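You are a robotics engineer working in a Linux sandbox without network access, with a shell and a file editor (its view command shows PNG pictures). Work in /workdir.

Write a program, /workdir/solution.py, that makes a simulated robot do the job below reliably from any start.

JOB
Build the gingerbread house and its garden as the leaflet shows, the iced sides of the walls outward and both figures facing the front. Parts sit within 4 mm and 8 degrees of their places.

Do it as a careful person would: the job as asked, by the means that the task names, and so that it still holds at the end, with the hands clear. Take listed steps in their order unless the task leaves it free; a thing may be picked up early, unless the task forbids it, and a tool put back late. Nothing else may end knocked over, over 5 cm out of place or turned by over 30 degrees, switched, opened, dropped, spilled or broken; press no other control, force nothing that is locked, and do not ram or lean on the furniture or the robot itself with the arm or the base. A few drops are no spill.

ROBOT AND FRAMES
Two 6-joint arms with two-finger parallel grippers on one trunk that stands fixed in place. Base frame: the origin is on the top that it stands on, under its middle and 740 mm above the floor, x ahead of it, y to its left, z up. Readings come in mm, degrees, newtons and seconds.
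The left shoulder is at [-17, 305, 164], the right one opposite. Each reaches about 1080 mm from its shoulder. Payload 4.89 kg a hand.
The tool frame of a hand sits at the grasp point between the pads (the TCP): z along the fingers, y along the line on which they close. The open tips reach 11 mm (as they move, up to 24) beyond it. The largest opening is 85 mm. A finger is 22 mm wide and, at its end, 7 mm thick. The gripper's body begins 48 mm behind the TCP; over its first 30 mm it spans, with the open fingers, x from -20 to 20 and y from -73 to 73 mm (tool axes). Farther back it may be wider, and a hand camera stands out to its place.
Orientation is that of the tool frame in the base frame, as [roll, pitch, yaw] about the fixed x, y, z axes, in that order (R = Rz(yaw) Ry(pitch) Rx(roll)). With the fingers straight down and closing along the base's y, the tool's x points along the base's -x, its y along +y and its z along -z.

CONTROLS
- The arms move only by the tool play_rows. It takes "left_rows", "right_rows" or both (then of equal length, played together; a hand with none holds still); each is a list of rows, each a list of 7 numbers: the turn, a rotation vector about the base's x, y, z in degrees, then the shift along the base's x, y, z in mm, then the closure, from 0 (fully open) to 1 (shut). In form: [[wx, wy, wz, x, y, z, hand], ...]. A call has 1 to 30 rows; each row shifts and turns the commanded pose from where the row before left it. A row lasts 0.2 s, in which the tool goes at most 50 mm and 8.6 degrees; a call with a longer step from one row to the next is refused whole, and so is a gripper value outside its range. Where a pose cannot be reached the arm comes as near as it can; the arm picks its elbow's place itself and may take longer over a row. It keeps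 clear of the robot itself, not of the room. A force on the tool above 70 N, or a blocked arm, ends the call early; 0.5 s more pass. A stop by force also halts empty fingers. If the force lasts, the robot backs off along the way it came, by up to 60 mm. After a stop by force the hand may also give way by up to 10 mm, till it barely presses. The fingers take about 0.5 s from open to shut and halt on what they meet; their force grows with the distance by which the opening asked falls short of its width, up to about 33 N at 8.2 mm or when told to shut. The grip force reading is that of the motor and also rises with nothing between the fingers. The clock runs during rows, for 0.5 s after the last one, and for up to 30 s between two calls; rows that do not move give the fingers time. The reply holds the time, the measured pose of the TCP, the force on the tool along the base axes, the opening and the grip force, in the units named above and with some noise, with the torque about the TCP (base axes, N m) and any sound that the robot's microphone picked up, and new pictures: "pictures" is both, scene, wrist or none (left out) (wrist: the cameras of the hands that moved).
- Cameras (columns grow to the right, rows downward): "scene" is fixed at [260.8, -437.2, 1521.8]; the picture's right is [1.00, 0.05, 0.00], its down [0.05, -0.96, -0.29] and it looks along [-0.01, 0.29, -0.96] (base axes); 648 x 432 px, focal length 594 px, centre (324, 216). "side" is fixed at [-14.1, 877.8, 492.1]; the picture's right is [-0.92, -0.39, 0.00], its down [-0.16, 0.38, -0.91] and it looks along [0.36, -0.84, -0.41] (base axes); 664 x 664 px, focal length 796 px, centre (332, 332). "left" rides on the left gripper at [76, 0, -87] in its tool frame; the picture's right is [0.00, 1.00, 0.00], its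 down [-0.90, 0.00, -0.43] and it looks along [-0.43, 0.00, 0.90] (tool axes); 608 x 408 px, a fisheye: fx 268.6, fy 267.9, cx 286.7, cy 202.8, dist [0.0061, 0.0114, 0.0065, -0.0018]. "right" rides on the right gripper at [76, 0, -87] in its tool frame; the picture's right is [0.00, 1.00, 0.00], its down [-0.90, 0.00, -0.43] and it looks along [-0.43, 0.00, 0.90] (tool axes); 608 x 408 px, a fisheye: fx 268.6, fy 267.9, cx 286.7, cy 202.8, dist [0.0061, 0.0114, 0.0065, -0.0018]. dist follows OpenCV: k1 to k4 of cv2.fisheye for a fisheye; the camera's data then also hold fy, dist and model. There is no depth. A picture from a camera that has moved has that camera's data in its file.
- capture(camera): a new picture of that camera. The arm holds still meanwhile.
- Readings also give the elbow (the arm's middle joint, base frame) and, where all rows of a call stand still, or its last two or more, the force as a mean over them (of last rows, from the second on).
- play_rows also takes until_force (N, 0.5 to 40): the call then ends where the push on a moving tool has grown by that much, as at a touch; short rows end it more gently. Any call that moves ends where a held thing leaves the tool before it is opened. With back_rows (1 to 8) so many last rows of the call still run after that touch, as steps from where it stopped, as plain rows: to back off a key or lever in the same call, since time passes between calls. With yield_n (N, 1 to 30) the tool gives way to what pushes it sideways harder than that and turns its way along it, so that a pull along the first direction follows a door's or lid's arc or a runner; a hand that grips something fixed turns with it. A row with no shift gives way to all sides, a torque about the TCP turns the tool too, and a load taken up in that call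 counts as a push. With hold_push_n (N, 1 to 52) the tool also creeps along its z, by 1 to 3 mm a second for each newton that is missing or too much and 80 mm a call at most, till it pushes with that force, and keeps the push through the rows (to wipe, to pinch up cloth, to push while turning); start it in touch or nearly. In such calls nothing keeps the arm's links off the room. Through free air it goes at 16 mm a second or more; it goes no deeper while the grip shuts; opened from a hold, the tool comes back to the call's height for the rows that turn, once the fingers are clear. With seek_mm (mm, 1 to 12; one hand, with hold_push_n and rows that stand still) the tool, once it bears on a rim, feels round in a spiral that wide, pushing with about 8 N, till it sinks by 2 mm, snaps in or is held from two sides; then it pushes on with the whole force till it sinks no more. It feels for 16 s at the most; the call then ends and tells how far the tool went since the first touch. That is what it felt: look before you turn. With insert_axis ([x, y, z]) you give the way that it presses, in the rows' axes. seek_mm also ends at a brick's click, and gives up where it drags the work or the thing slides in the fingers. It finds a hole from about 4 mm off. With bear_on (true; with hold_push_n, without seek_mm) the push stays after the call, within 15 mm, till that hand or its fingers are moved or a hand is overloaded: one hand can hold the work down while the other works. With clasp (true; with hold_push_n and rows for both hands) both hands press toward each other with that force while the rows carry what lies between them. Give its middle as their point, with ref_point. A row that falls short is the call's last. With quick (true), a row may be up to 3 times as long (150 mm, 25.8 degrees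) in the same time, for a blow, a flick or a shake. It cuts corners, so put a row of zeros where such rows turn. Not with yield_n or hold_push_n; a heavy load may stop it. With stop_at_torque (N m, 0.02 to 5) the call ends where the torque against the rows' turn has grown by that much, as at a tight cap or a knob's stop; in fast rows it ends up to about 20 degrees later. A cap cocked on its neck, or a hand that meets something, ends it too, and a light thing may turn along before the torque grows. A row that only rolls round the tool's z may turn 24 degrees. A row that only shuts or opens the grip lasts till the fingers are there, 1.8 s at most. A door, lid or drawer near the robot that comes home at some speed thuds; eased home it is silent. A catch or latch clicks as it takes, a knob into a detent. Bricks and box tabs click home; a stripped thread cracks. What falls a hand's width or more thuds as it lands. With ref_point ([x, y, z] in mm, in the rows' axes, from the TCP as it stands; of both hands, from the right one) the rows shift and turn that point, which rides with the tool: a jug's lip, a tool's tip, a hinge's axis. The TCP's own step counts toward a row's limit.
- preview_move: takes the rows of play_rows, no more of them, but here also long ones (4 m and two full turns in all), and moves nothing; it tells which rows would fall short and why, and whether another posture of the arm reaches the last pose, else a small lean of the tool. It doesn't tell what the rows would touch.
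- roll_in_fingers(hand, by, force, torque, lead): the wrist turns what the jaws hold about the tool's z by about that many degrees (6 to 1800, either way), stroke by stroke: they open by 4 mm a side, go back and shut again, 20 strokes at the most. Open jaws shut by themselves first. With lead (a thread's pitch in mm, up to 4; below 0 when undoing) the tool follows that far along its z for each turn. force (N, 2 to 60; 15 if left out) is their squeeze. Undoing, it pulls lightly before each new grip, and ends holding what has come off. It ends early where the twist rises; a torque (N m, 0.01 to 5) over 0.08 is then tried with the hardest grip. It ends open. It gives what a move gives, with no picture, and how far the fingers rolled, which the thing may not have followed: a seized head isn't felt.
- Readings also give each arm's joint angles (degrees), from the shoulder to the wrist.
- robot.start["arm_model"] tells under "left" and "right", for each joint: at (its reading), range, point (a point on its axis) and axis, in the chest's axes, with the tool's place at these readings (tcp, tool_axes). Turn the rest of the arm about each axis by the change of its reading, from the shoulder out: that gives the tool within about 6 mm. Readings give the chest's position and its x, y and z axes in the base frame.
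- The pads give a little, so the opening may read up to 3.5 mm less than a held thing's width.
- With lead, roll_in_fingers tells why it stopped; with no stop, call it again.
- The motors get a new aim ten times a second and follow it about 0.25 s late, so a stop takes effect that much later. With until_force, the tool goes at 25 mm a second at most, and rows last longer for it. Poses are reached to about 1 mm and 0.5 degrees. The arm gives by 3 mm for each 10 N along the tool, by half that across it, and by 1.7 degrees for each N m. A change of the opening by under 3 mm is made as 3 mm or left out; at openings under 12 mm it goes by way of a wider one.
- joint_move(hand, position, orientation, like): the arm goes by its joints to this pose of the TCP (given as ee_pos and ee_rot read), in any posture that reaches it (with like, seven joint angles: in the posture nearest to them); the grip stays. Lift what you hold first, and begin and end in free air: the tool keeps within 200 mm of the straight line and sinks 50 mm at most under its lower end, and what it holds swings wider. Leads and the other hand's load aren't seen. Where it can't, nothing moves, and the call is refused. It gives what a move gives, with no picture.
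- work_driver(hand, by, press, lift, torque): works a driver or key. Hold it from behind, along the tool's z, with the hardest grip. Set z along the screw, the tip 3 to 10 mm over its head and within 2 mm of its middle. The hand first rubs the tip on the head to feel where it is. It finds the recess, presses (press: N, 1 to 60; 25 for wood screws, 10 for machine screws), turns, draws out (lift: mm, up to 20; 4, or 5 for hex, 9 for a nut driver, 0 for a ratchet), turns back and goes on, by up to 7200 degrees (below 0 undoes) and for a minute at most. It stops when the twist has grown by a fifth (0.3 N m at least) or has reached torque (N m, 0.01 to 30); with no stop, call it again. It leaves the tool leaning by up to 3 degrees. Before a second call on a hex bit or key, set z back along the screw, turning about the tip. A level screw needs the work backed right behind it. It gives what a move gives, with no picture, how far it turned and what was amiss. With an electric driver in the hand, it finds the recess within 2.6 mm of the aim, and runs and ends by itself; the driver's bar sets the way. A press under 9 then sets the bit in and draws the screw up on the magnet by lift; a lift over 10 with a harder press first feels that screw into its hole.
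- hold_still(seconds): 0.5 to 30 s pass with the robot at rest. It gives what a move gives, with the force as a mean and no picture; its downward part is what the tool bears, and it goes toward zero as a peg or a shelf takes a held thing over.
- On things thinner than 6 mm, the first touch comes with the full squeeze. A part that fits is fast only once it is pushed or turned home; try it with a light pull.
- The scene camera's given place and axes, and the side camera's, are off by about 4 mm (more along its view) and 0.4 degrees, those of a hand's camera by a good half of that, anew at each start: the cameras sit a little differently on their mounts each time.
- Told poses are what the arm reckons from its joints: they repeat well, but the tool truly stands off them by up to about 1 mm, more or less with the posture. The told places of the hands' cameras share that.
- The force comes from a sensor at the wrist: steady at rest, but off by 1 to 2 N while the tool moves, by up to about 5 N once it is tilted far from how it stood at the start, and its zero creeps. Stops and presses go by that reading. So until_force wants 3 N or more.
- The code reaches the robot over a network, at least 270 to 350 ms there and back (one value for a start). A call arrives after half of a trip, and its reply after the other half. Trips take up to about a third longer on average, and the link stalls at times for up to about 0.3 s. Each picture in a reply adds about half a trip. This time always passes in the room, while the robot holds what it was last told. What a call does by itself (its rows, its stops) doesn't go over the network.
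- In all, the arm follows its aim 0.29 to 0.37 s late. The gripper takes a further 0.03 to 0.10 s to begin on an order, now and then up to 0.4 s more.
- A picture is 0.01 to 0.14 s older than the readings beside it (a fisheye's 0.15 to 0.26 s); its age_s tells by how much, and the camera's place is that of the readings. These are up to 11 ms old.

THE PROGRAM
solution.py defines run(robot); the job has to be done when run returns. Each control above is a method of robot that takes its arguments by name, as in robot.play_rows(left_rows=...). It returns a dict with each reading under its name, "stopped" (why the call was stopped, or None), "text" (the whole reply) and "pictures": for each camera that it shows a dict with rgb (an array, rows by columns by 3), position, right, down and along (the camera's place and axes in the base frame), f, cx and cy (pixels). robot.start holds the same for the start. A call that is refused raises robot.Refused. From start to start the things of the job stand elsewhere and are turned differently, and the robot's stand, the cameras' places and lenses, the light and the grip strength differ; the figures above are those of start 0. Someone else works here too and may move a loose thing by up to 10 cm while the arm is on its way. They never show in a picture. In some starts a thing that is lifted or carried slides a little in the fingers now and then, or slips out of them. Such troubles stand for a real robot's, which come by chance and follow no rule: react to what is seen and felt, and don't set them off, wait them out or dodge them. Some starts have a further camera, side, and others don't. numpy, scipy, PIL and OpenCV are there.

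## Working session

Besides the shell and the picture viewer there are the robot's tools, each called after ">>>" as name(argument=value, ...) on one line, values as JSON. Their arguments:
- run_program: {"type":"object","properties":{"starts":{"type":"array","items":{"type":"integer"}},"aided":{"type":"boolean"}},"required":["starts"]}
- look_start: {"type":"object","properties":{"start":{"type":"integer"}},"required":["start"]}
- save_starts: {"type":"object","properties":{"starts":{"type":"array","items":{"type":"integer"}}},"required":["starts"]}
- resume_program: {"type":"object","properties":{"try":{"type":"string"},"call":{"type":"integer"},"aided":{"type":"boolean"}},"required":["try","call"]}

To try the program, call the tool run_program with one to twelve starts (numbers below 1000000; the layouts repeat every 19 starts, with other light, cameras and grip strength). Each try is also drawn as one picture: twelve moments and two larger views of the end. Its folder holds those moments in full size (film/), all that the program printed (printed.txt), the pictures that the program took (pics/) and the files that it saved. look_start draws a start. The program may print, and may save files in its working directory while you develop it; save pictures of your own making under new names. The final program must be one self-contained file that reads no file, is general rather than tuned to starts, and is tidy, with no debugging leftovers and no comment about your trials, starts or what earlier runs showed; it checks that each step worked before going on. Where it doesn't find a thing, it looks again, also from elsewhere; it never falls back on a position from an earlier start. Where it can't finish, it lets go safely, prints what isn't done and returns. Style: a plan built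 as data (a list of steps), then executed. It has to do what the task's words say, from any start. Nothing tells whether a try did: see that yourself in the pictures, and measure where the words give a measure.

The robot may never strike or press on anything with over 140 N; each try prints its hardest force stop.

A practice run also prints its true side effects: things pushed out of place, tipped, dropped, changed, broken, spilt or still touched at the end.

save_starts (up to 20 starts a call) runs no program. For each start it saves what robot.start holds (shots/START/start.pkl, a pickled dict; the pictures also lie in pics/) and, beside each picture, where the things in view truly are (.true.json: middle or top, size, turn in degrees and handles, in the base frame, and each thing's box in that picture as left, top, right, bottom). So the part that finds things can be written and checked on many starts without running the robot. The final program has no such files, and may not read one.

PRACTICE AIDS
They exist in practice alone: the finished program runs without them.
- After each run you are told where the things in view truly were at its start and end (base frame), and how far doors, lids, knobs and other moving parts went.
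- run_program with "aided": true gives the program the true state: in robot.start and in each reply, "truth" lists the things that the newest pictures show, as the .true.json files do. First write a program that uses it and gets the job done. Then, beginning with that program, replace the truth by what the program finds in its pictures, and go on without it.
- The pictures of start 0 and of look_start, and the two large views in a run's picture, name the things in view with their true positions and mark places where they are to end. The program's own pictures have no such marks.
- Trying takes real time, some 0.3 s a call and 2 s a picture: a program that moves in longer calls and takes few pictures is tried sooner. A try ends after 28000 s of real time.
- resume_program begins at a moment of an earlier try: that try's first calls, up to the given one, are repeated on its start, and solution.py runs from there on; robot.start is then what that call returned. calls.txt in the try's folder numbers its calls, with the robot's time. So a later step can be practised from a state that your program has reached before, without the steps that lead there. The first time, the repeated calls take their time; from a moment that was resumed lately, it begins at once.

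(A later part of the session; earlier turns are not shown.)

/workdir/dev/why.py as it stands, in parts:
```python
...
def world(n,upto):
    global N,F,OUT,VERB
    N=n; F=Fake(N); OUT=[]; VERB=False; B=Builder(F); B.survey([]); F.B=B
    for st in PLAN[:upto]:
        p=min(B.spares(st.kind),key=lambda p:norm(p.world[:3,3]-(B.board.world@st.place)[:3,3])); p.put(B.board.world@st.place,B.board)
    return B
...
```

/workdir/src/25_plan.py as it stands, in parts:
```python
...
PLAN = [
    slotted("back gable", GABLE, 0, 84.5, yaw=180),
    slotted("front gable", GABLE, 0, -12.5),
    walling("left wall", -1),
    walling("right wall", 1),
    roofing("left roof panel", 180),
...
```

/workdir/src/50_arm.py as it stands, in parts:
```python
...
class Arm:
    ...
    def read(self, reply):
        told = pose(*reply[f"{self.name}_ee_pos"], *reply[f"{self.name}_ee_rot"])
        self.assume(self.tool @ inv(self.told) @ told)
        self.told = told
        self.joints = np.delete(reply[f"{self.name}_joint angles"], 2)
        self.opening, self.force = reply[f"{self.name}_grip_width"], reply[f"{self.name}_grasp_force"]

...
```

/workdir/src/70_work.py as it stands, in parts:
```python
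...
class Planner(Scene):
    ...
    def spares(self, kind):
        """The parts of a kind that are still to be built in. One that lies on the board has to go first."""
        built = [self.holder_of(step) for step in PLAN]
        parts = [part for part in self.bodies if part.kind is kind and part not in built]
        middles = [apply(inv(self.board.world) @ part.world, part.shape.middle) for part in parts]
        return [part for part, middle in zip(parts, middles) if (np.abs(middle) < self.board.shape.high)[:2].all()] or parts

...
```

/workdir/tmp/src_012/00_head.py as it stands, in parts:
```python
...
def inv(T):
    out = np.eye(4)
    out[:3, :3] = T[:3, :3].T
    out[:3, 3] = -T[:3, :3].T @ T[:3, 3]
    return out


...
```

```bash
cd /workdir; for s in 1 2 5 6 9 15 10; do echo "=== $s"; grep -E "SETBACK|let go|wall [0-9]+ cpu" runs/013_start$s/log.txt | cut -c1-150; done; cat dev/c.py; sed -n 1,179p dev/lib.py | grep -E "^def |^class |    def "
```

```text
=== 1
[379 p144 t972] SETBACK the gingerbread man has shifted too far in the fingers
[434 p161 t1124] SETBACK the gingerbread man has shifted too far in the fingers
[482 p178 t1266] SETBACK the gingerbread man has shifted too far in the fingers
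[534 p193 t1400] SETBACK the gingerbread man has shifted too far in the fingers
[672 p243 t1790] SETBACK the orange lollipop has shifted too far in the fingers
[734 p268 t1978] SETBACK the purple lollipop has shifted too far in the fingers
[844 p304 t2310] wall 2970 cpu 472 {'play_rows': (540, 1198), 'capture': (304, 363)}
=== 2
[454 p176 t1182] SETBACK the orange lollipop has shifted too far in the fingers
[484 p188 t1261] SETBACK the orange lollipop does not go into its place
[534 p207 t1398] SETBACK the purple lollipop has shifted too far in the fingers
[587 p226 t1537] SETBACK the fence has shifted too far in the fingers
[683 p261 t1798] wall 2488 cpu 366 {'play_rows': (422, 916), 'capture': (261, 309)}
=== 5
[494 p197 t1243] SETBACK there is no room to grasp the fence
[587 p227 t1478] wall 2136 cpu 326 {'play_rows': (360, 706), 'capture': (227, 255)}
=== 6
[527 p202 t1319] SETBACK the fence does not sit in the fingers as it did
[551 p210 t1404] SETBACK the fence does not sit in the fingers as it did
[575 p218 t1486] SETBACK the fence does not sit in the fingers as it did
[650 p244 t1716] wall 2491 cpu 407 {'play_rows': (406, 867), 'capture': (244, 291)}
=== 9
[167 p64 t430] SETBACK the roof panel is not where it seemed to be
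[390 p152 t988] SETBACK the gingerbread man has shifted too far in the fingers
[441 p171 t1129] SETBACK the gingerbread man has shifted too far in the fingers
[552 p215 t1421] SETBACK the orange lollipop has shifted too far in the fingers
[594 p231 t1536] SETBACK the purple lollipop has slipped out of the fingers
[682 p261 t1788] SETBACK the right arm did not arrive (it fell short)
[782 p298 t2055] wall 2818 cpu 488 {'play_rows': (484, 1006), 'capture': (298, 330)}
=== 15
[475 p188 t1184] SETBACK there is no room to grasp the fence
[574 p222 t1438] wall 2091 cpu 309 {'play_rows': (352, 705), 'capture': (222, 256)}
=== 10
[624 p240 t1708] wall 2450 cpu 387 {'play_rows': (384, 817), 'capture': (240, 293)}
exec(open('/workdir/dev/lib.py').read())
R=Run(sys.argv[1])
def heldtruth(i,h):
    r=R.log[i][2]; A=R.arms(i)[h]
    t=min(r.get('truth',[]),key=lambda t:norm(np.array(t.get('centre',t.get('middle')))-A.told[:3,3]),default=None)
    if t: return t['name'][-12:],apply(inv(A.told),t.get('centre',t.get('middle'))).round(1),{k:t[k] for k in('yaw','tilt') if k in t}
for a,b in zip(sys.argv[3::2],sys.argv[4::2]):
    h=sys.argv[2]
    for i in range(int(a),int(b)+1):
        name,kw,r=R.log[i]
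        if name=='capture': print(i,'cap',kw['camera'],r['pictures'][kw['camera']]['file'][-14:],heldtruth(i,h)); continue
        if h+'_rows' in kw:
            rows=np.array(kw[h+'_rows']); print(i,len(rows),'t',r['time'],np.round(r[h+'_ee_pos']),np.round(r[h+'_ee_rot']),'w',r[h+'_grip_width'],r[h+'_grasp_force'],'F',r[h+'_ft_force'],'vmax',norm(rows[:,3:6]).max().round(),norm(rows[:,:3]).max().round(),(r['stopped'] or '')[11:60])
    print()
def loadpic(path):
def pics(run,cam=''):
def save(path,rgb): cv2.imwrite(path,np.ascontiguousarray(np.clip(rgb,0,255).astype(np.uint8)[...,::-1]))
def grid(ims,n):
def rect(view,T,x0,x1,y0,y1,res,step=10,plane='xy'):
def overlay(view,bodies,show,k=3,crop=True,spacing=3.0,pad=15):
def render(view,bodies,s=1):
def show6(T): 
def recorded(run):
def withrgb(p): return {**p,'rgb':cv2.imread(p['file'])[...,::-1].copy()}
class _R: pass
def views_of(run,mounts=None):
def survey_run(s): return glob.glob(f'/workdir/runs/00[45]_start{s}')[0]
def fixed_view(p,balls=None):
def shape_fit(P,make,items,names,reach=2.0,iters=3,extra=None,sigma=1.0):
def run3_views(idx):
    def tool(i,h):
def state_bodies(st):
class Run:
    def __init__(s,name):
    def state(s,call): return next((st for st in s.states if st['call']>=call),s.states[-1])
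    def arms(s,call):
    def view(s,call):
    def show(s,call,names,k=3,pad=15,near=None):
    def calls(s,a,b):
def row_tools(T,rows):
def best_faces(runs,name,side=-1,n=4,pars=('hand','board','tray',None),axis=1):
def items_for(runs,name,limit={},pars=('board','tray'),dist=270,nominal=True,every=1,play=(0.6,0.3,0.2,0.3,0.1,0.3)):
```

```bash
cd /workdir; for s in 4 13 7 8 14; do echo "=== $s"; grep -E "SETBACK|let go|wall [0-9]+ cpu" runs/013_start$s/log.txt | cut -c1-130; done
```

```text
=== 4
[51 p12 t159] SETBACK the fingers did not get hold of the gable
[91 p20 t263] SETBACK the fingers did not get hold of the gable
[162 p38 t437] SETBACK the fingers did not get hold of the gable
[267 p70 t691] SETBACK the fingers did not get hold of the wall
[350 p96 t914] SETBACK the roof panel has slipped out of the fingers
[406 p116 t1078] SETBACK the roof panel has slipped out of the fingers
[479 p138 t1293] SETBACK the fingers did not get hold of the forked tree half
[541 p154 t1449] SETBACK the fingers did not get hold of the fence
[667 p194 t1738] SETBACK the fingers did not get hold of the fence
[704 p200 t1834] SETBACK the fingers did not get hold of the fence
[740 p206 t1925] SETBACK the fingers did not get hold of the fence
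[777 p212 t2022] SETBACK the fingers did not get hold of the fence
[842 p228 t2183] SETBACK the fingers did not get hold of the fence
[846 p228 t2200] wall 2397 cpu 327 {'play_rows': (618, 993), 'capture': (228, 253)}
=== 13
[86 p22 t243] SETBACK the fingers did not get hold of the gable
[161 p40 t422] SETBACK the fingers did not get hold of the wall
[201 p48 t523] SETBACK the fingers did not get hold of the wall
[279 p70 t712] SETBACK the fingers did not get hold of the wall
[319 p78 t812] SETBACK the fingers did not get hold of the wall
[360 p86 t920] SETBACK the fingers did not get hold of the wall
[401 p94 t1028] SETBACK the fingers did not get hold of the wall
[441 p102 t1129] SETBACK the fingers did not get hold of the wall
[481 p110 t1229] SETBACK the fingers did not get hold of the wall
[521 p118 t1330] SETBACK the fingers did not get hold of the wall
[561 p126 t1431] SETBACK the fingers did not get hold of the wall
[601 p134 t1532] SETBACK the fingers did not get hold of the wall
[642 p142 t1639] SETBACK the fingers did not get hold of the wall
[682 p150 t1741] SETBACK the fingers did not get hold of the wall
[849 p214 t2174] SETBACK the fingers did not get hold of the forked tree half
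[889 p222 t2288] SETBACK the fingers did not get hold of the forked tree half
[929 p230 t2405] SETBACK the fingers did not get hold of the forked tree half
[969 p238 t2523] SETBACK the fingers did not get hold of the forked tree half
[1009 p246 t2643] SETBACK the fingers did not get hold of the forked tree half
[1049 p254 t2762] SETBACK the fingers did not get hold of the forked tree half
[1080 p262 t2865] SETBACK the forked tree half has slipped out of the fingers
[1120 p270 t2993] SETBACK the fingers did not get hold of the forked tree half
[1222 p298 t3278] SETBACK the fingers did not get hold of the pointed tree half
[1289 p316 t3465] SETBACK the fingers did not get hold of the pointed tree half
[1363 p334 t3664] SETBACK the fingers did not get hold of the gingerbread man
[1403 p342 t3776] SETBACK the fingers did not get hold of the gingerbread man
[1443 p350 t3893] SETBACK the fingers did not get hold of the gingerbread man
[1483 p358 t4009] SETBACK the fingers did not get hold of the gingerbread man
[1523 p366 t4123] SETBACK the fingers did not get hold of the gingerbread man
[1595 p384 t4314] SETBACK the fingers did not get hold of the snowman
[1644 p402 t4452] SETBACK the snowman does not go into its place
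[1672 p414 t4520] SETBACK the snowman does not go into its place
[1700 p426 t4588] SETBACK the snowman does not go into its place
[1743 p438 t4689] SETBACK the fingers did not get hold of the snowman
[1810 p461 t4884] SETBACK the orange lollipop does not sit in the fingers as it did
[1828 p467 t4943] SETBACK the orange lollipop does not sit in the fingers as it did
[1846 p473 t5003] SETBACK the orange lollipop does not sit in the fingers as it did
[1867 p479 t5084] SETBACK the orange lollipop does not sit in the fingers as it did
[1880 p482 t5119]   let go
[1880 p482 t5119] SETBACK there is no place to put the orange lollipop down
[1892 p485 t5163]   let go
[1892 p485 t5163] SETBACK there is no place to put the orange lollipop down
[1904 p488 t5208]   let go
[1904 p488 t5208] SETBACK there is no place to put the orange lollipop down
[1916 p491 t5253]   let go
[1916 p491 t5253] SETBACK there is no place to put the orange lollipop down
[1928 p494 t5299]   let go
[1928 p494 t5299] SETBACK there is no place to put the orange lollipop down
[1940 p497 t5345]   let go
[1940 p497 t5345] SETBACK there is no place to put the orange lollipop down
[1952 p500 t5392]   let go
[1952 p500 t5392] SETBACK there is no place to put the orange lollipop down
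[1964 p503 t5438]   let go
[1964 p503 t5438] SETBACK there is no place to put the orange lollipop down
[1964 p503 t5438]   let go
[1964 p503 t5438] SETBACK there is no place to put the orange lollipop down
[1964 p503 t5438] wall 4735 cpu 965 {'play_rows': (1461, 2376), 'capture': (503, 514)}
=== 7
[418 p163 t1077] SETBACK the orange lollipop does not sit in the fingers as it did
[432 p167 t1125] SETBACK the orange lollipop does not sit in the fingers as it did
[449 p172 t1191] SETBACK the orange lollipop does not sit in the fingers as it did
[465 p176 t1249] SETBACK the orange lollipop does not sit in the fingers as it did
[477 p179 t1281]   let go
[481 p179 t1311] SETBACK there is no way to bring a orange lollipop to its place
[526 p196 t1444] SETBACK the orange lollipop did not stay in its place
[599 p215 t1675] SETBACK the orange lollipop has shifted too far in the fingers
[609 p217 t1708] SETBACK the orange lollipop has slipped out of the fingers
[648 p230 t1848] SETBACK the orange lollipop has shifted too far in the fingers
[708 p253 t2043] wall 2815 cpu 510 {'play_rows': (455, 1008), 'capture': (253, 288)}
=== 8
[411 p160 t1046] SETBACK the snowman does not go into its place
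[435 p171 t1105] SETBACK the snowman does not go into its place
[545 p211 t1378] SETBACK the fingers did not get hold of the purple lollipop
[573 p219 t1456] SETBACK the purple lollipop is not where it was
[619 p227 t1569] SETBACK the fingers did not get hold of the purple lollipop
[645 p234 t1644] SETBACK the purple lollipop is not where it was
[672 p242 t1721] SETBACK the purple lollipop is not where it was
[699 p250 t1798] SETBACK the purple lollipop is not where it was
[726 p258 t1874] SETBACK the purple lollipop is not where it was
[772 p266 t1988] SETBACK the fingers did not get hold of the purple lollipop
[819 p274 t2103] SETBACK the fingers did not get hold of the purple lollipop
[846 p281 t2182] SETBACK the purple lollipop is not where it was
[873 p289 t2258] SETBACK the purple lollipop is not where it was
[876 p289 t2269] wall 2730 cpu 409 {'play_rows': (587, 1065), 'capture': (289, 319)}
=== 14
[231 p76 t604] SETBACK the roof panel has slipped out of the fingers
[252 p82 t695] SETBACK the wall is not where it seemed to be
[303 p94 t861] SETBACK there is no way to bring a wall to its place
[349 p105 t1023] SETBACK there is no way to bring a wall to its place
[395 p116 t1203] SETBACK there is no way to bring a wall to its place
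[450 p130 t1422] SETBACK the wall is not where it seemed to be
[500 p142 t1578] SETBACK there is no way to bring a wall to its place
[550 p154 t1755] SETBACK there is no way to bring a wall to its place
[600 p166 t1933] SETBACK there is no way to bring a wall to its place
[641 p176 t2086] SETBACK there is no way to bring a wall to its place
[690 p187 t2264] SETBACK there is no way to bring a wall to its place
[739 p199 t2422] SETBACK there is no way to bring a wall to its place
[741 p199 t2448] wall 3023 cpu 722 {'play_rows': (542, 946), 'capture': (199, 223)}
```

```bash
cd /workdir; cat > dev/g.py <<'E'
import pickle,sys,numpy as np
L=pickle.load(open(f'/workdir/runs/{sys.argv[1]}/rec.pkl','rb'))
for i in range(int(sys.argv[2]),int(sys.argv[3])):
    n,kw,r=L[i]
    if n!='play_rows': continue
    h='left' if 'left_rows' in kw else 'right'
    rows=np.array(kw[h+'_rows'])
    if np.abs(rows[:,:6]).max()<1e-6:
        print(i,h,'ask %.2f'%np.interp(rows[-1,6],[0,.5,.7,.9,1],[85.2,42.4,25.1,8.9,0]),'cl %.4f'%rows[-1,6],'t',r['time'],'w',r[h+'_grip_width'],'f',r[h+'_grasp_force'],r[h+'_ft_force'])
E
python3 dev/g.py 013_start13 60 135; python3 - <<'E'
import pickle
L=pickle.load(open(f'/workdir/runs/013_start13/rec.pkl','rb'))
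print(L[76][2]['text'])
E
```

```text
64 left ask 16.00 cl 0.8123 t 197.6 w 15.5 f 0.2 [-0.1, 0.2, 0.1]
69 right ask 16.00 cl 0.8123 t 211.0 w 16.0 f 0.1 [0.4, 0.4, -0.6]
75 right ask 6.50 cl 0.9270 t 222.2 w 6.8 f 1.9 [0.2, -0.3, 0.4]
76 right ask 16.00 cl 0.8123 t 224.1 w 15.5 f 0.1 [0.2, -0.1, 0.3]
77 right ask 6.45 cl 0.9275 t 226.0 w 6.8 f 1.9 [0.2, -0.2, 0.1]
78 right ask 16.00 cl 0.8123 t 227.8 w 15.5 f 0.1 [0.4, -0.3, 0.0]
79 right ask 6.40 cl 0.9281 t 229.6 w 6.8 f 2.8 [0.1, -0.3, 0.2]
80 right ask 16.00 cl 0.8123 t 231.5 w 15.5 f 0.1 [0.3, -0.3, 0.1]
81 right ask 6.35 cl 0.9287 t 233.3 w 6.8 f 2.3 [0.2, -0.2, 0.3]
82 right ask 16.00 cl 0.8123 t 235.2 w 15.5 f 0.0 [0.2, -0.3, 0.2]
83 right ask 6.30 cl 0.9292 t 237.0 w 6.8 f 2.4 [0.2, -0.4, 0.3]
84 right ask 16.00 cl 0.8123 t 238.8 w 15.5 f 0.1 [0.2, -0.3, 0.1]
85 right ask 5.60 cl 0.9371 t 240.7 w 6.8 f 2.8 [0.2, -0.4, 0.1]
86 right ask 16.00 cl 0.8123 t 242.6 w 15.5 f 0.1 [0.2, -0.4, 0.1]
89 left ask 85.00 cl 0.0023 t 252.7 w 84.8 f 0.0 [0.7, -0.2, -0.6]
91 left ask 23.00 cl 0.7259 t 255.3 w 23.2 f 0.1 [1.1, 0.3, -0.5]
93 right ask 85.00 cl 0.0023 t 262.0 w 85.2 f 0.0 [0.3, -0.4, -0.5]
95 right ask 23.00 cl 0.7259 t 264.7 w 23.5 f 0.0 [0.3, -0.4, -0.7]
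97 right ask 85.00 cl 0.0023 t 273.6 w 85.2 f 0.1 [0.5, -0.1, -0.2]
99 right ask 23.00 cl 0.7259 t 276.2 w 23.2 f 0.1 [0.6, 0.0, -0.2]
101 left ask 85.00 cl 0.0023 t 285.1 w 85.2 f 0.0 [-0.3, 0.7, 0.2]
103 left ask 23.00 cl 0.7259 t 287.6 w 23.5 f 0.1 [-0.2, 0.5, 0.3]
110 right ask 16.00 cl 0.8123 t 316.4 w 16.0 f 0.0 [0.0, -0.6, -0.2]
116 right ask 6.50 cl 0.9270 t 327.3 w 6.8 f 0.9 [0.1, -0.3, 0.0]
117 right ask 16.00 cl 0.8123 t 329.1 w 16.0 f 0.1 [0.3, -0.2, -0.2]
118 right ask 6.45 cl 0.9275 t 331.0 w 6.8 f 2.5 [0.2, -0.3, -0.2]
119 right ask 16.00 cl 0.8123 t 332.8 w 15.5 f 0.1 [0.1, -0.3, -0.1]
120 right ask 6.40 cl 0.9281 t 334.6 w 6.8 f 1.9 [0.2, -0.3, -0.2]
121 right ask 16.00 cl 0.8123 t 336.4 w 15.5 f 0.1 [0.1, -0.4, -0.2]
122 right ask 6.35 cl 0.9287 t 338.2 w 6.8 f 2.1 [0.1, -0.4, -0.1]
123 right ask 16.00 cl 0.8123 t 340.0 w 15.5 f 0.1 [0.1, -0.4, -0.2]
124 right ask 6.30 cl 0.9292 t 341.9 w 6.8 f 2.3 [0.5, -0.2, 0.1]
125 right ask 16.00 cl 0.8123 t 343.7 w 15.5 f 0.1 [0.1, -0.1, -0.1]
126 right ask 5.60 cl 0.9371 t 345.5 w 6.8 f 3.1 [0.3, -0.4, 0.1]
time: 224.1
left_ee_pos: [382.3, 101.7, 158.8]
left_ee_rot: [179.2, 0.4, -89.2]
left_ft_force: [0.2, 0.3, -0.7]
left_mean force: [-0.1, 0.29, -0.84]
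left_wrist_torque: [-0.05, 0.01, -0.01]
left_grip_width: 15.5
left_grasp_force: 0.0
left_joint angles: [27.4, -1.2, 0.0, 119.6, 117.5, 90.0, 118.3]
left_elbow: [49.0, 418.0, 589.1]
right_ee_pos: [385.4, -134.1, 110.4]
right_ee_rot: [180.0, -0.6, 89.3]
right_ft_force: [0.2, -0.1, 0.3]
right_mean force: [0.19, -0.21, 0.18]
right_wrist_torque: [0.0, 0.02, 0.01]
right_grip_width: 15.5
right_grasp_force: 0.1
right_joint angles: [23.0, -0.3, 0.0, 127.5, 127.5, 89.5, 113.7]
right_elbow: [54.9, -413.8, 589.0]
right joints allow a turn about the tool's z of: [60.0, -280.0]
chest position: [0.0, -0.1, 163.9]
chest axes: [[1.0, 0.0, 0.0], [0.0, 1.0, 0.0], [0.0, 0.0, 1.0]]
```

```bash
cd /workdir; cat > dev/g2.py <<'E'
import pickle,sys,numpy as np,glob,collections
for run in sorted(glob.glob('/workdir/runs/0[01]*')):
    try: L=pickle.load(open(run+'/rec.pkl','rb'))
    except Exception: continue
    if int(run.split('/')[-1][:3])<int(sys.argv[1]): continue
    D=collections.defaultdict(list); prev={}
    for i,(n,kw,r) in enumerate(L):
        if n=='play_rows':
            h='left' if 'left_rows' in kw else 'right'
            rows=np.array(kw[h+'_rows'])
            ask=np.interp(rows[-1,6],[0,.5,.7,.9,1],[85.2,42.4,25.1,8.9,0])
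            if np.abs(rows[:,:6]).max()<1e-6 and ask<7.2 and r[h+'_grip_width']>5:
                D[(h[0],round(ask,2))].append(r[h+'_grasp_force'])
    if D:
        print(run[-11:], '; '.join(f'{k[0]}{k[1]}: {np.min(v):.1f}/{np.median(v):.1f}/{np.max(v):.1f} n{len(v)}' for k,v in sorted(D.items())))
E
python3 dev/g2.py 6
```

```text
/007_start0 l0.0: 30.7/30.9/31.0 n2; r0.0: 30.8/31.3/31.8 n2
007_start11 l0.0: 28.4/28.5/28.6 n2; r0.0: 28.4/28.5/29.7 n3
/007_start2 l0.0: 27.0/27.4/28.8 n3; r0.0: 27.4/27.5/27.6 n2
012_start11 l6.35: 3.3/3.3/3.3 n1; l6.4: 1.8/3.7/4.2 n7; r6.35: 3.8/3.8/3.8 n1; r6.4: 0.0/3.7/22.4 n8
012_start12 l6.35: 4.7/4.7/4.7 n1; l6.4: 0.9/2.8/30.7 n3; r6.35: 3.9/3.9/3.9 n1; r6.4: 0.1/1.9/4.3 n4
012_start17 l6.35: 2.8/3.1/3.8 n5; l6.4: 0.1/2.7/4.2 n14; r6.35: 3.4/3.4/3.4 n1; r6.4: 2.2/2.8/3.6 n3
/012_start3 l6.35: 2.2/3.2/3.6 n5; l6.4: 0.1/1.7/3.9 n7; r6.35: 2.9/3.0/3.1 n2; r6.4: 2.3/2.5/2.8 n2
/013_start1 l5.6: 3.3/3.3/3.3 n1; l6.3: 2.9/3.5/3.5 n3; l6.35: 2.5/2.9/3.3 n4; l6.4: 2.0/2.7/3.6 n5; l6.45: 0.7/2.2/3.5 n8; l6.5: 0.0/2.8/3.5 n12; r6.3: 3.1/3.1/3.1 n1; r6.35: 2.6/2.9/3.1 n2; r6.4: 2.9/3.0/3.1 n3; r6.45: 1.6/3.0/3.5 n5; r6.5: 0.0/2.2/2.9 n4
013_start10 l6.4: 3.4/3.8/4.5 n3; l6.45: 1.4/2.3/4.4 n5; l6.5: 0.0/0.1/4.3 n5; r6.4: 3.6/3.7/4.3 n3; r6.45: 2.1/2.5/4.3 n4; r6.5: 0.0/2.8/5.1 n7
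013_start13 l5.6: 2.0/2.5/3.1 n16; l6.3: 1.5/2.5/3.1 n18; l6.35: 1.4/2.2/2.7 n18; l6.4: 1.0/2.1/2.6 n18; l6.45: 0.4/1.8/2.7 n18; l6.5: 0.1/0.9/15.6 n21; r5.6: 2.0/2.5/16.2 n17; r6.3: 1.6/2.3/14.1 n19; r6.35: 1.8/2.2/2.9 n18; r6.4: 1.8/2.3/3.0 n18; r6.45: 0.5/1.8/2.5 n18; r6.5: 0.1/1.1/14.3 n21
013_start14 l5.6: 16.7/17.3/18.1 n5; l6.3: 2.2/2.5/3.0 n4; l6.35: 2.4/2.5/2.8 n4; l6.4: 2.1/2.5/2.9 n4; l6.45: 1.7/2.2/2.9 n4; l6.5: 1.4/1.7/2.2 n4
013_start15 l6.4: 3.1/3.3/3.8 n3; l6.45: 2.1/2.1/2.1 n3; l6.5: 0.1/2.2/4.6 n6; r6.4: 3.7/3.8/4.3 n3; r6.45: 1.3/2.4/3.9 n5; r6.5: 0.0/1.2/3.9 n6
/013_start2 l6.3: 3.8/3.8/3.8 n1; l6.35: 2.9/3.1/3.2 n3; l6.4: 2.4/2.7/3.5 n5; l6.45: 1.1/2.2/2.7 n5; l6.5: 0.0/1.1/3.9 n8; r6.4: 3.9/3.9/3.9 n1; r6.45: 2.1/2.1/2.1 n1; r6.5: 0.1/3.3/4.1 n5
/013_start4 l5.6: 2.2/2.6/3.2 n4; l6.3: 2.2/2.5/3.1 n5; l6.35: 2.4/2.7/3.0 n5; l6.4: 1.9/2.1/2.9 n5; l6.45: 1.0/2.1/3.1 n6; l6.5: 0.0/1.6/3.3 n7; r5.6: 2.4/2.8/3.1 n9; r6.3: 1.9/2.4/2.7 n9; r6.35: 2.2/2.5/3.2 n10; r6.4: 2.1/2.5/3.1 n11; r6.45: 1.3/2.0/2.8 n11; r6.5: 0.2/2.1/3.1 n13
/013_start5 l6.35: 3.2/3.2/3.2 n1; l6.4: 2.6/2.6/2.6 n1; l6.45: 2.1/2.8/3.5 n2; l6.5: 0.8/3.2/4.0 n5; r6.35: 3.2/3.5/4.2 n3; r6.4: 2.7/2.8/3.0 n3; r6.45: 1.5/1.6/3.7 n4; r6.5: 0.0/1.3/4.0 n7
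/013_start6 l6.35: 3.2/3.5/3.8 n4; l6.4: 2.7/3.0/3.8 n6; l6.45: 0.9/1.4/2.8 n5; l6.5: 0.0/0.5/3.3 n6; r6.35: 3.5/3.5/3.5 n1; r6.4: 2.7/3.3/3.3 n3; r6.45: 0.8/2.2/3.1 n4; r6.5: 0.1/1.5/3.9 n6
/013_start7 l6.4: 3.3/4.0/4.0 n3; l6.45: 1.4/2.0/2.3 n3; l6.5: 0.1/0.3/5.0 n5; r6.4: 3.9/3.9/3.9 n2; r6.45: 2.0/2.7/4.7 n4; r6.5: 0.1/0.8/3.9 n5
/013_start8 l6.4: 3.3/3.5/4.2 n6; l6.45: 1.5/2.1/2.7 n6; l6.5: 0.0/0.9/4.8 n10; r6.5: 4.6/4.6/4.6 n1
/013_start9 l6.4: 3.4/3.5/4.1 n6; l6.45: 1.3/2.3/4.2 n7; l6.5: 0.0/0.3/5.1 n10; r6.4: 3.7/3.7/3.7 n1; r6.45: 2.4/2.4/2.4 n1; r6.5: 0.1/3.7/4.2 n4
```

```bash
cd /workdir; cat > dev/g3.py <<'E'
import pickle,sys,numpy as np,glob,collections
for run in sys.argv[1:]:
    L=pickle.load(open(f'/workdir/runs/{run}/rec.pkl','rb'))
    print(run)
    for h in ('left','right'):
        line=[];last=None
        for i,(n,kw,r) in enumerate(L):
            if n=='play_rows' and h+'_rows' in kw:
                rows=np.array(kw[h+'_rows'])
                ask=np.interp(rows[-1,6],[0,.5,.7,.9,1],[85.2,42.4,25.1,8.9,0])
                still=np.abs(rows[:,:6]).max()<1e-6
                if ask<7.2:
                    line.append((f'[{i}:{ask:.2f}]' if still else '')+f"{r[h+'_grasp_force']}"+(f"/{r[h+'_grip_width']}" if r[h+'_grip_width']!=6.8 else ''))
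                    last=still
                elif line and not last:
                    if len(sys.argv)>2 and not any(float(x.split(']')[-1].split('/')[0])>8 for x in line): line=[];continue
                    print('  ',h[0],' '.join(line[-16:])); line=[]
E
python3 dev/g3.py 013_start13 013_start14 012_start11 012_start12; python3 dev/g3.py 013_start4;  python3 dev/g3.py 013_start10
```

```text
013_start13
   l [998:6.50]0.8 [1000:6.45]1.8 [1002:6.40]2.1 [1004:6.35]1.6 [1006:6.30]1.5 [1008:5.60]2.1 [1038:6.50]1.3/7.2 [1040:6.45]1.2 [1042:6.40]1.0 [1044:6.35]1.7 [1046:6.30]1.7 [1048:5.60]2.7 [1078:6.50]15.6/6.5 15.3/6.5 0.1/5.5 0.0/5.5
   r [641:5.60]2.0 [671:6.50]0.7/7.2 [673:6.45]1.1/7.2 [675:6.40]2.3 [677:6.35]1.9 [679:6.30]2.1 [681:5.60]2.9 [712:6.50]14.3/6.5 14.1/6.5 14.6/6.5 14.2/6.5 14.5/6.5 14.5/6.5 14.0/6.5 14.2/6.5 14.1/6.5
   r [1150:6.50]0.4 [1152:6.45]1.8 [1154:6.40]2.7 [1156:6.35]2.0 [1158:6.30]1.6 [1160:5.60]16.2/6.5 16.8/6.5 16.6/6.5 16.6/6.5 16.3/6.5
   r [1278:6.50]0.1/7.2 [1280:6.45]0.5 [1282:6.40]2.1 [1284:6.35]2.1 [1286:6.30]2.1 [1288:5.60]2.5 [1319:6.50]2.1/7.2 [1321:6.45]1.6/7.2 [1323:6.40]1.9/7.2 [1325:6.35]2.0/7.2 [1327:6.30]13.9 14.0 14.1 [1330:6.30]14.1/6.5 14.0/6.5 14.1/6.5
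   r 14.5 14.6 14.3 13.9 14.1 14.3 14.0 14.6 14.2 14.4 14.3 14.3 14.1 14.3 14.4 14.6
013_start14
   l [40:6.50]2.2 [42:6.45]2.5 [44:6.40]2.6 [46:6.35]2.5 [48:6.30]2.2 [50:5.60]17.3/6.4 17.0/6.4 17.0/6.4 [53:5.60]17.3/6.4 16.8/6.4 16.9/6.4
   l [74:6.50]1.4 [76:6.45]2.9 [78:6.40]2.3 [80:6.35]2.8 [82:6.30]2.2 [84:5.60]17.4/6.4 16.8/6.4 16.9/6.4 17.3/6.4 17.1/6.4
   l [108:6.50]1.4 [110:6.45]1.7 [112:6.40]2.1 [114:6.35]2.4 [116:6.30]2.8 [118:5.60]18.1/6.4 17.0/6.4 17.4/6.4 17.6/6.4 16.8/6.4 17.0/6.4 17.4/6.4
   l [152:6.50]2.0 [154:6.45]1.9 [156:6.40]2.9 [158:6.35]2.4 [160:6.30]3.0 [162:5.60]16.7/6.4 16.9/6.4 16.5/6.4 16.4/6.4 16.6/6.4 17.1/6.4 16.4/6.4 17.2/6.4
012_start11
   r [125:6.40]22.4/6.0 21.8/6.0 22.3/6.0 22.1/6.0 22.4/6.0 22.3/6.0 21.9/6.0
012_start12
   l [104:6.40]30.7/5.2 30.2/5.2 30.3/5.2 30.6/5.2 31.0/5.2 30.9/5.2 30.2/5.2
013_start4
   l [151:6.50]0.0/7.3 [153:6.45]1.0/6.6 [155:6.40]1.9/6.6 [157:6.35]2.4/6.6 [159:6.30]2.2/6.6 [161:5.60]2.4/6.6 [191:6.50]1.6/6.6 [193:6.45]2.4/6.6 [195:6.40]2.3/6.6 [197:6.35]2.9/6.6 [199:6.30]3.1/6.6 2.6/6.6 2.7/6.6 2.8/6.6 3.1/6.6
   l [224:6.50]2.7/6.6 [226:6.45]3.1/6.6 2.9/6.6 3.1/6.6 2.8/6.6 3.4/6.6 2.9/6.6 2.6/6.6 2.2/6.6
   l [260:6.40]2.9/6.6 [262:6.35]3.0/6.6 [264:6.30]2.5/6.6 [266:5.60]2.9/6.6 [297:6.50]0.1/7.3 [299:6.45]1.7/6.6 [301:6.40]2.0/6.6 [303:6.35]2.7/6.6 [305:6.30]2.6/6.6 [307:5.60]3.2/6.6 2.2/6.6 1.9/6.6 2.8/6.6 2.0/6.6 2.6/6.6 2.7/6.6
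   l [468:6.50]1.2/6.6 [470:6.45]1.8/6.6 [472:6.40]2.1/6.6 [474:6.35]2.6/6.6 [476:6.30]2.3/6.6 [478:5.60]2.2/6.6 [506:6.50]3.3/6.6 3.3/6.6 3.4/6.6 3.1/6.6 3.0/6.6
   r [48:6.30]2.6/6.6 [50:5.60]2.4/6.6 [80:6.50]0.2/7.3 [82:6.45]1.6/6.6 [84:6.40]2.1/6.6 [86:6.35]2.5/6.6 [88:6.30]2.6/6.6 [90:5.60]2.8/6.6 [121:6.50]2.0/6.6 [123:6.45]2.0/6.6 [125:6.40]2.5/6.6 [127:6.35]3.2/6.6 2.8/6.6 2.7/6.6 2.6/6.6 2.9/6.6
   r [530:6.50]2.1/6.6 [532:6.45]2.3/6.6 [534:6.40]2.2/6.6 [536:6.35]2.5/6.6 [538:6.30]2.5/6.6 [540:5.60]2.8/6.6 [566:6.50]3.1/6.6 3.2/6.6 2.6/6.6 2.6/6.6 3.4/6.6 3.4/6.6 2.3/6.6 3.7/6.6 3.0/6.6
   r [597:6.50]2.7/6.6 [599:6.45]2.4/6.6 [601:6.40]2.5/6.6 [603:6.35]2.2/6.6 [605:6.30]2.4/6.6 [607:5.60]3.1/6.6 2.3/6.6 2.5/6.6 2.8/6.6 2.0/6.6
   r [630:6.50]3.1/6.6 2.5/6.6 2.8/6.6 2.0/6.6 3.0/6.6
   r [737:6.30]2.7/6.6 [739:5.60]2.9/6.6 [766:6.50]1.1/6.6 [768:6.45]1.5/6.6 [770:6.40]2.3/6.6 [772:6.35]2.4/6.6 [774:6.30]2.1/6.6 [776:5.60]2.8/6.6 [803:6.50]0.5/6.6 [805:6.45]1.9/6.6 [807:6.40]3.1/6.6 1.7/6.6 2.6/6.6 2.0/6.6 2.7/6.6 2.3/6.6
013_start10
   l [40:6.50]2.7 [42:6.45]4.4 4.2 4.4 [46:6.45]4.2 4.5 4.3
   l [94:6.50]0.1/7.2 [96:6.45]1.4 [98:6.40]3.4 3.5 3.7 3.3 3.4 3.9 3.8
   l [256:6.50]0.0/7.2 [258:6.45]2.0 [260:6.40]3.8 3.8 3.6 3.8 3.3
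   l [311:6.50]4.3 4.9 4.4 4.7 4.1
   l [360:6.50]0.1/7.2 [362:6.45]2.3 [364:6.40]4.5 3.4 3.7 3.9 3.9
   r [68:6.50]2.8 [70:6.45]4.3 4.9 4.3 4.2 4.4
   r [128:6.50]0.0 [130:6.45]2.1 [132:6.40]3.6 3.7 4.1 4.0 4.6 4.1 4.0
   r [284:6.50]0.0 [286:6.45]2.4 [288:6.40]4.3 3.6 4.5 3.9 4.7
   r [334:6.50]4.2 4.7 4.8 4.1 4.2 4.3
   r [387:6.50]0.0 [389:6.45]2.5 [391:6.40]3.7 3.9 3.5 3.9 4.1
   r [480:3.60]7.1/4.0 6.8/4.0 7.4/4.0 7.0/4.0 6.8/4.0
   r [563:6.50]3.5 3.6 3.7 4.0 3.8
   r [590:6.50]5.1 4.9 4.9 4.4 5.2 5.1
```

```bash
cd /workdir; cat dev/why.py dev/fake.py dev/lolli.py dev/ed.py; sed -n 95,150p dev/lib.py
```

```text
__name__='x'; exec(open('/workdir/dev/fake.py').read())
def world(n,upto):
    global N,F,OUT,VERB
    N=n; F=Fake(N); OUT=[]; VERB=False; B=Builder(F); B.survey([]); F.B=B
    for st in PLAN[:upto]:
        p=min(B.spares(st.kind),key=lambda p:norm(p.world[:3,3]-(B.board.world@st.place)[:3,3])); p.put(B.board.world@st.place,B.board)
    return B
if len(sys.argv)>2 and sys.argv[0].endswith('why.py'):
  for n,k in zip(sys.argv[1::2],sys.argv[2::2]):
    B=world(int(n),int(k)); st=PLAN[int(k)]
    for part in B.spares(st.kind):
        print(n,st.name,show6(part.world),'place',show6(B.board.world@st.place))
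        for arm,grip in itertools.product(B.arms,part.kind.grips):
            holds,costs=grip.holds_for(part.world); T=part.world@holds
            j=joints_at(arm.side,approach_stroke(T)).reshape(4,-1,6); ok=~np.isnan(j).any((0,2))
            r=arm.room(j[0],grip.opening,alone=True)
            a=B.stroke_costs(arm,approach_stroke(T),grip.opening)<np.inf; l=B.stroke_costs(arm,lift_stroke(T),grip.width,[part])<np.inf
            pc=B.place_costs(arm,st,part,grip,holds[a&l][:60]).min(1)<np.inf if (a&l).any() else []
            print('  ',arm.name,part.kind.grips.index(grip),'n',len(holds),'ik',ok.sum(),'best room',r[ok].max().round(1) if ok.any() else None,'approach',a.sum(),'lift',l.sum(),'both',(a&l).sum(),'goal tilts',np.percentile(tilt_of(B.board.world@st.place@holds[a&l]),[0,50]).round() if (a&l).any() else '','place',np.sum(pc))
# planning-only test: true world = stored survey, vision stubbed
exec(open('/workdir/dev/lib.py').read())
def heading(T): return np.degrees(np.arctan2(T[1,0],T[0,0]))
class Fake:
    class Refused(Exception): pass
    def __init__(s,n):
        s.start=pickle.load(open(f'/workdir/shots/{n}/start.pkl','rb')); s.r=dict(s.start); s.T={h:pose(*s.r[h+'_ee_pos'],*s.r[h+'_ee_rot']) for h in('left','right')}; s.rows=0; s.B=None; s.carry=0; s.high=0
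    def play_rows(s,**kw):
        for h,sd in (('left',1),('right',-1)):
            for row in kw.get(h+'_rows',[]):
                assert norm(row[:3])<8.6 and norm(row[3:6])<50,row
                s.T[h][:3,:3]=Rotation.from_rotvec(row[:3],degrees=True).as_matrix()@s.T[h][:3,:3]; s.T[h][:3,3]+=row[3:6]; s.rows+=1
                s.r[h+'_grip_width']=float(np.interp(row[6],[0,.5,.7,.9,1],[85.2,42.4,25.1,8.9,0])); s.r[h+'_grasp_force']=5.0
                if s.B and s.B.arms[sd<0].load: s.carry+=norm(row[3:6]); s.high=max(s.high,s.T[h][2,3])
            s.r[h+'_ee_pos']=s.T[h][:3,3].copy(); s.r[h+'_ee_rot']=Rotation.from_matrix(s.T[h][:3,:3]).as_euler('xyz',degrees=True); s.r[h+'_joint angles']=np.insert(joints_at(sd,s.T[h])[0],2,0)
        s.rows+=4
        return {**s.r,'stopped':None}
    def capture(s,camera): return s.start
def fit(views,bodies,shown,play,*a,**k): return {b:Match(90,100) for b in shown}
def settle(*a): pass
View.depth_of=lambda s,b:None
def fake_survey(self,views):
    if self.board in self.bodies: return []
    S=pickle.load(open(f'/workdir/tmp/surv{N}.pkl','rb')); g=lambda n:[T for m,T in S if m==n]
    self.board.local,=g('board'); self.leaflet.local,=g('leaflet'); self.trays[1].local,self.trays[-1].local=g('tray')
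    for p,T in zip(self.parts[-5:],g('roof')+g('stick')+g('lolli')):
        p.local=T
        if p.kind is ROOF: p.local=pose(*T[:2,3],8,yaw=heading(T))
        if p.kind is STICK: p.local=pose(*T[:2,3],13.7,yaw=heading(T))
        if p.kind.grips[0].ball and T[2,2]<0.7:
            on=any((np.abs(apply(inv(t.world),T[:3,3])[:2])<[116,111]).all() for t in self.trays.values()); p.local=T.copy(); p.local[2,3]=18.5 if on else 10.5
    self.bodies+=[self.board,self.leaflet,*self.trays.values(),*self.parts]; self.unsure|=set(self.parts[-5:]); return []
Scene.survey=fake_survey
_pick=Builder.pick; _set=Builder.set_down; _watch=Scene.watch
def pick(self,arm,part,grip,hold):
    F.B=self; F.carry=F.high=0; g=part.kind.grips.index(grip); OUT.append(f'{part.name[:4]}{"/"+str(g) if g else ""}:{arm.name[0].upper()}{tilt_of(part.world@hold):.0f}'); _pick(self,arm,part,grip,hold)
def set_down(self,arm,step):
    _set(self,arm,step); OUT[-1]+=f'>{tilt_of(arm.tool):.0f}'+('*' if step not in PLAN else '')+(f'[{F.carry:.0f},{F.high:.0f}]' if VERB or F.carry>700 or F.high>260 else '')
def watch(self,arm,points,*a,**k):
    v=_watch(self,arm,points,*a,**k)
    if not v: OUT.append('(NOVIEW)')
    elif VERB: d=v[0].camera[:3,3]-points.mean(0); OUT.append(f'(d{norm(d):.0f} e{np.degrees(np.arcsin(d[2]/norm(d))):.0f})')
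    return v
Builder.pick=pick; Builder.set_down=set_down; Scene.watch=watch
TRIES=3
if __name__=='__main__':
  VERB='-v' in sys.argv
  for N in [int(a) for a in sys.argv[1:] if a!='-v']:
    F=Fake(N); OUT=[]; t=time.time()
    run(F)
    print(N,f'sim {F.rows*.2:.0f}s cpu {time.time()-t:.0f}',*OUT,flush=True)
__name__='x'; exec(open('/workdir/dev/why.py').read())
ims=[]
for n,k in ((13,13),(7,13),(5,14),(16,14),(8,14),(10,14)):
    B=world(n,0); part=B.spares(PLAN[k].kind)[0]
    V,A,log=views_of(survey_run(n)) if False else (None,None,None)
    st=pickle.load(open(f'/workdir/shots/{n}/start.pkl','rb')); best=None
    for cam,p in st['pictures'].items():
        if cam=='scene':
            v=fixed_view(p); ims.append(rect(v,pose(*part.world[:2,3],10),-90,90,-90,90,0.6,30))
save('/workdir/tmp/a.png',grid(ims,3))
def sub(path, old, new, count=1):
    s=open('/workdir/'+path).read(); assert s.count(old)>=1,(path,old)
    if count==1: assert s.count(old)==1,(path,old,s.count(old))
    open('/workdir/'+path,'w').write(s.replace(old,new))
def between(path, a, b, new):
    s=open('/workdir/'+path).read(); i=s.index(a); j=s.index(b,i) if b else len(s); open('/workdir/'+path,'w').write(s[:i]+new+s[j:])
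    M={'left':Body('m',None,CAMERA_MOUNT@pose(2.08,.27,-3,-.14,0,-.14)),'right':Body('m',None,CAMERA_MOUNT@pose(1.87,1.14,3.09,-.11,-.09,.13))}
    def tool(i,h):
        k=h[0].upper(); T=np.eye(4);T[:3,3]=log[i][k][0];T[:3,:3]=log[i][k][1];return T
    V=[]
    for i in idx:
        balls=np.concatenate([carried(tool(i,h)[None],hand_balls(log[i][h[0].upper()][2]))[0] for h in M]); h=log[i]['cam']
        V.append(View(loadpic(P[i]),Body('h',None,tool(i,h)),M[h],balls))
    return V
SHAPES=None
def state_bodies(st):
    global SHAPES
    if SHAPES is None:
        SHAPES={k.name:k for k in globals().values() if isinstance(k,Kind)}; SHAPES['board']=board_shape(); SHAPES['leaflet']=leaflet_shape(); SHAPES[1]=tray_shape(1); SHAPES[-1]=tray_shape(-1)
    B=[]; nt=0
    for n,T,par in st['bodies']:
        if n=='tray': s=SHAPES[(-1,1)[nt]]; nt+=1
        else: s=SHAPES[n]
        b=Body(n,s.shape,T,None,s) if isinstance(s,Kind) else Body(n,s,T); b.par=par; B.append(b)
    return B
class Run:
    def __init__(s,name):
        s.dir=glob.glob(f'/workdir/runs/{name}')[0]; s.log=recorded(s.dir); s.states=pickle.load(open(s.dir+'/states.pkl','rb'))
    def state(s,call): return next((st for st in s.states if st['call']>=call),s.states[-1])
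    def arms(s,call):
        rb=_R(); rb.start=s.log[0][2]; L,R=Arm(rb,'left',[]),Arm(rb,'right',[]); L.other,R.other=R,L; A={'left':L,'right':R}
        for name,kw,r in s.log[1:call+1]:
            for a in A.values():
                if a.name+'_ee_pos' in r and a.name+'_rows' in kw: a.read(r)
        return A
    def view(s,call):
        name,kw,r=s.log[call]; assert name=='capture',name; A=s.arms(call); a=A[kw['camera']]; st=s.state(call); a.mount.local=st['mounts'][a.name]
        for x in A.values():
            if gap(x.tool,st['tools'][x.name])[0]<3: x.hand.local=st['tools'][x.name]
        return View(withrgb(r['pictures'][a.name]),a.hand,a.mount,np.concatenate([a.balls(),a.other.balls(),MAST]))
    def show(s,call,names,k=3,pad=15,near=None):
        v=s.view(call); B=state_bodies(s.state(call)); bd=next(b for b in B if b.name=='board')
        sel=[b for b in B if any(n in b.name for n in names) and (b.par in('hand','board') or b.name=='board' or near=='all')]
        return overlay(v,B,sel,k=k,pad=pad)
    def calls(s,a,b):
        for i in range(a,b+1):
            name,kw,r=s.log[i]
            if name=='capture': print(i,'capture',kw['camera'],r['pictures'][kw['camera']]['file'][-14:]); continue
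            for h in('left','right'):
                if h+'_rows' in kw: print(i,h,len(kw[h+'_rows']),'t',r['time'],r[h+'_ee_pos'],r[h+'_ee_rot'],'w',r[h+'_grip_width'],'F',r[h+'_ft_force'],{k:v for k,v in kw.items() if 'rows' not in k} or '',(r['stopped'] or '')[:30])
def row_tools(T,rows):
    out=[]; T=T.copy()
    for row in rows:
        T=T.copy(); T[:3,:3]=Rotation.from_rotvec(row[:3],degrees=True).as_matrix()@T[:3,:3]; T[:3,3]+=row[3:6]; out.append(T)
    return np.array(out)
def best_faces(runs,name,side=-1,n=4,pars=('hand','board','tray',None),axis=1):
    """views that show a part's face best: (quality, run, call, index of body)"""
    out=[]
    for R in runs:
        for c,(nm,kw,r) in enumerate(R.log):
            if nm!='capture': continue
            st=R.state(c)
```

```bash
cd /workdir; export OMP_NUM_THREADS=1; cat > dev/lolli2.py <<'E'
__name__='x'; exec(open('/workdir/dev/why.py').read())
for n in range(19):
    B=world(n,0); out=[]
    for k,side in ((13,-1),(14,1)):
        part=B.spares(PLAN[k].kind)[0]; T=inv(B.trays[side].world)@part.world
        d=-T[:3,2]; out.append(f'{"OP"[side>0]} tray {T[:3,3].round()} stick dir {d.round(2)} world {part.world[:2,3].round()}')
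    print(n,*out,sep='  | ')
E
python3 dev/lolli2.py; python3 dev/lolli.py
```

```text
0  | O tray [-111.  -10.   19.] stick dir [ 0.96 -0.27 -0.09] world [267. 433.]  | P tray [83. 14. 19.] stick dir [ 0.72 -0.68 -0.13] world [ 258. -315.]
1  | O tray [-92. -94.  19.] stick dir [-0.87 -0.48 -0.12] world [163. 523.]  | P tray [103. -26.  19.] stick dir [ 0.6   0.8  -0.05] world [ 225. -241.]
2  | O tray [-75.  -7.  53.] stick dir [-0.01  0.02 -1.  ] world [255. 454.]  | P tray [ 123. -122.   11.] stick dir [ 0.58  0.8  -0.16] world [ 133. -310.]
3  | O tray [ -43. -101.   19.] stick dir [-0.21 -0.98 -0.07] world [202. 476.]  | P tray [ 92. -88.  19.] stick dir [ 0.01 -0.99 -0.1 ] world [ 235. -239.]
4  | O tray [-104.    2.   19.] stick dir [-0.93  0.37 -0.05] world [248. 527.]  | P tray [170.  36.  11.] stick dir [-0.93 -0.35 -0.15] world [ 290. -308.]
5  | O tray [-123.   25.   11.] stick dir [ 0.98  0.17 -0.13] world [327. 507.]  | P tray [ 87. -33.  19.] stick dir [ 0.91  0.39 -0.11] world [ 270. -273.]
6  | O tray [-74.  -7.  55.] stick dir [-0.    0.04 -1.  ] world [247. 405.]  | P tray [156.  27.  11.] stick dir [-0.5   0.85 -0.14] world [ 282. -392.]
7  | O tray [-79. -91.  19.] stick dir [-0.98 -0.14 -0.15] world [205. 466.]  | P tray [ 87. -31.  19.] stick dir [ 0.99 -0.03 -0.14] world [ 289. -276.]
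8  | O tray [-108.    5.   19.] stick dir [ 0.94  0.34 -0.09] world [257. 538.]  | P tray [ 68. -34.  19.] stick dir [ 0.92  0.36 -0.16] world [ 222. -214.]
9  | O tray [-134.   -9.   11.] stick dir [ 0.99 -0.06 -0.13] world [234. 567.]  | P tray [ 86. -97.  19.] stick dir [ 0.28 -0.96 -0.01] world [ 156. -224.]
10  | O tray [ -93. -119.   11.] stick dir [-0.74  0.66 -0.09] world [179. 466.]  | P tray [71. 17. 19.] stick dir [ 0.97 -0.16 -0.16] world [ 325. -260.]
11  | O tray [-75.  -7.  54.] stick dir [-0.    0.03 -1.  ] world [284. 410.]  | P tray [ 80. -81.  19.] stick dir [-0.46 -0.88 -0.1 ] world [ 209. -320.]
12  | O tray [-69. -82.  19.] stick dir [ 0.63 -0.78 -0.02] world [238. 462.]  | P tray [128. -10.  11.] stick dir [-0.76 -0.64 -0.12] world [ 312. -307.]
13  | O tray [-87. -35.  19.] stick dir [-0.66  0.75 -0.04] world [271. 473.]  | P tray [120.  14.  11.] stick dir [-0.78 -0.62 -0.1 ] world [ 305. -298.]
14  | O tray [-74.  -7.  56.] stick dir [ 0.01  0.04 -1.  ] world [249. 507.]  | P tray [72. -7. 56.] stick dir [-0.    0.01 -1.  ] world [ 245. -210.]
15  | O tray [-128.  -67.   11.] stick dir [ 0.93  0.34 -0.14] world [213. 507.]  | P tray [ 52. -92.  19.] stick dir [ 0.99  0.1  -0.08] world [ 213. -238.]
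16  | O tray [-74.  -6.  56.] stick dir [ 0.  0. -1.] world [285. 454.]  | P tray [  66. -108.   19.] stick dir [ 0.46  0.88 -0.13] world [ 197. -253.]
17  | O tray [ -82. -173.   11.] stick dir [ 0.89  0.44 -0.12] world [146. 525.]  | P tray [74. -7. 53.] stick dir [ 0.01  0.05 -1.  ] world [ 296. -210.]
18  | O tray [-101.    2.   19.] stick dir [ 0.4  -0.91 -0.08] world [326. 486.]  | P tray [194.   9.  10.] stick dir [-0.42  0.91 -0.06] world [ 314. -379.]
```

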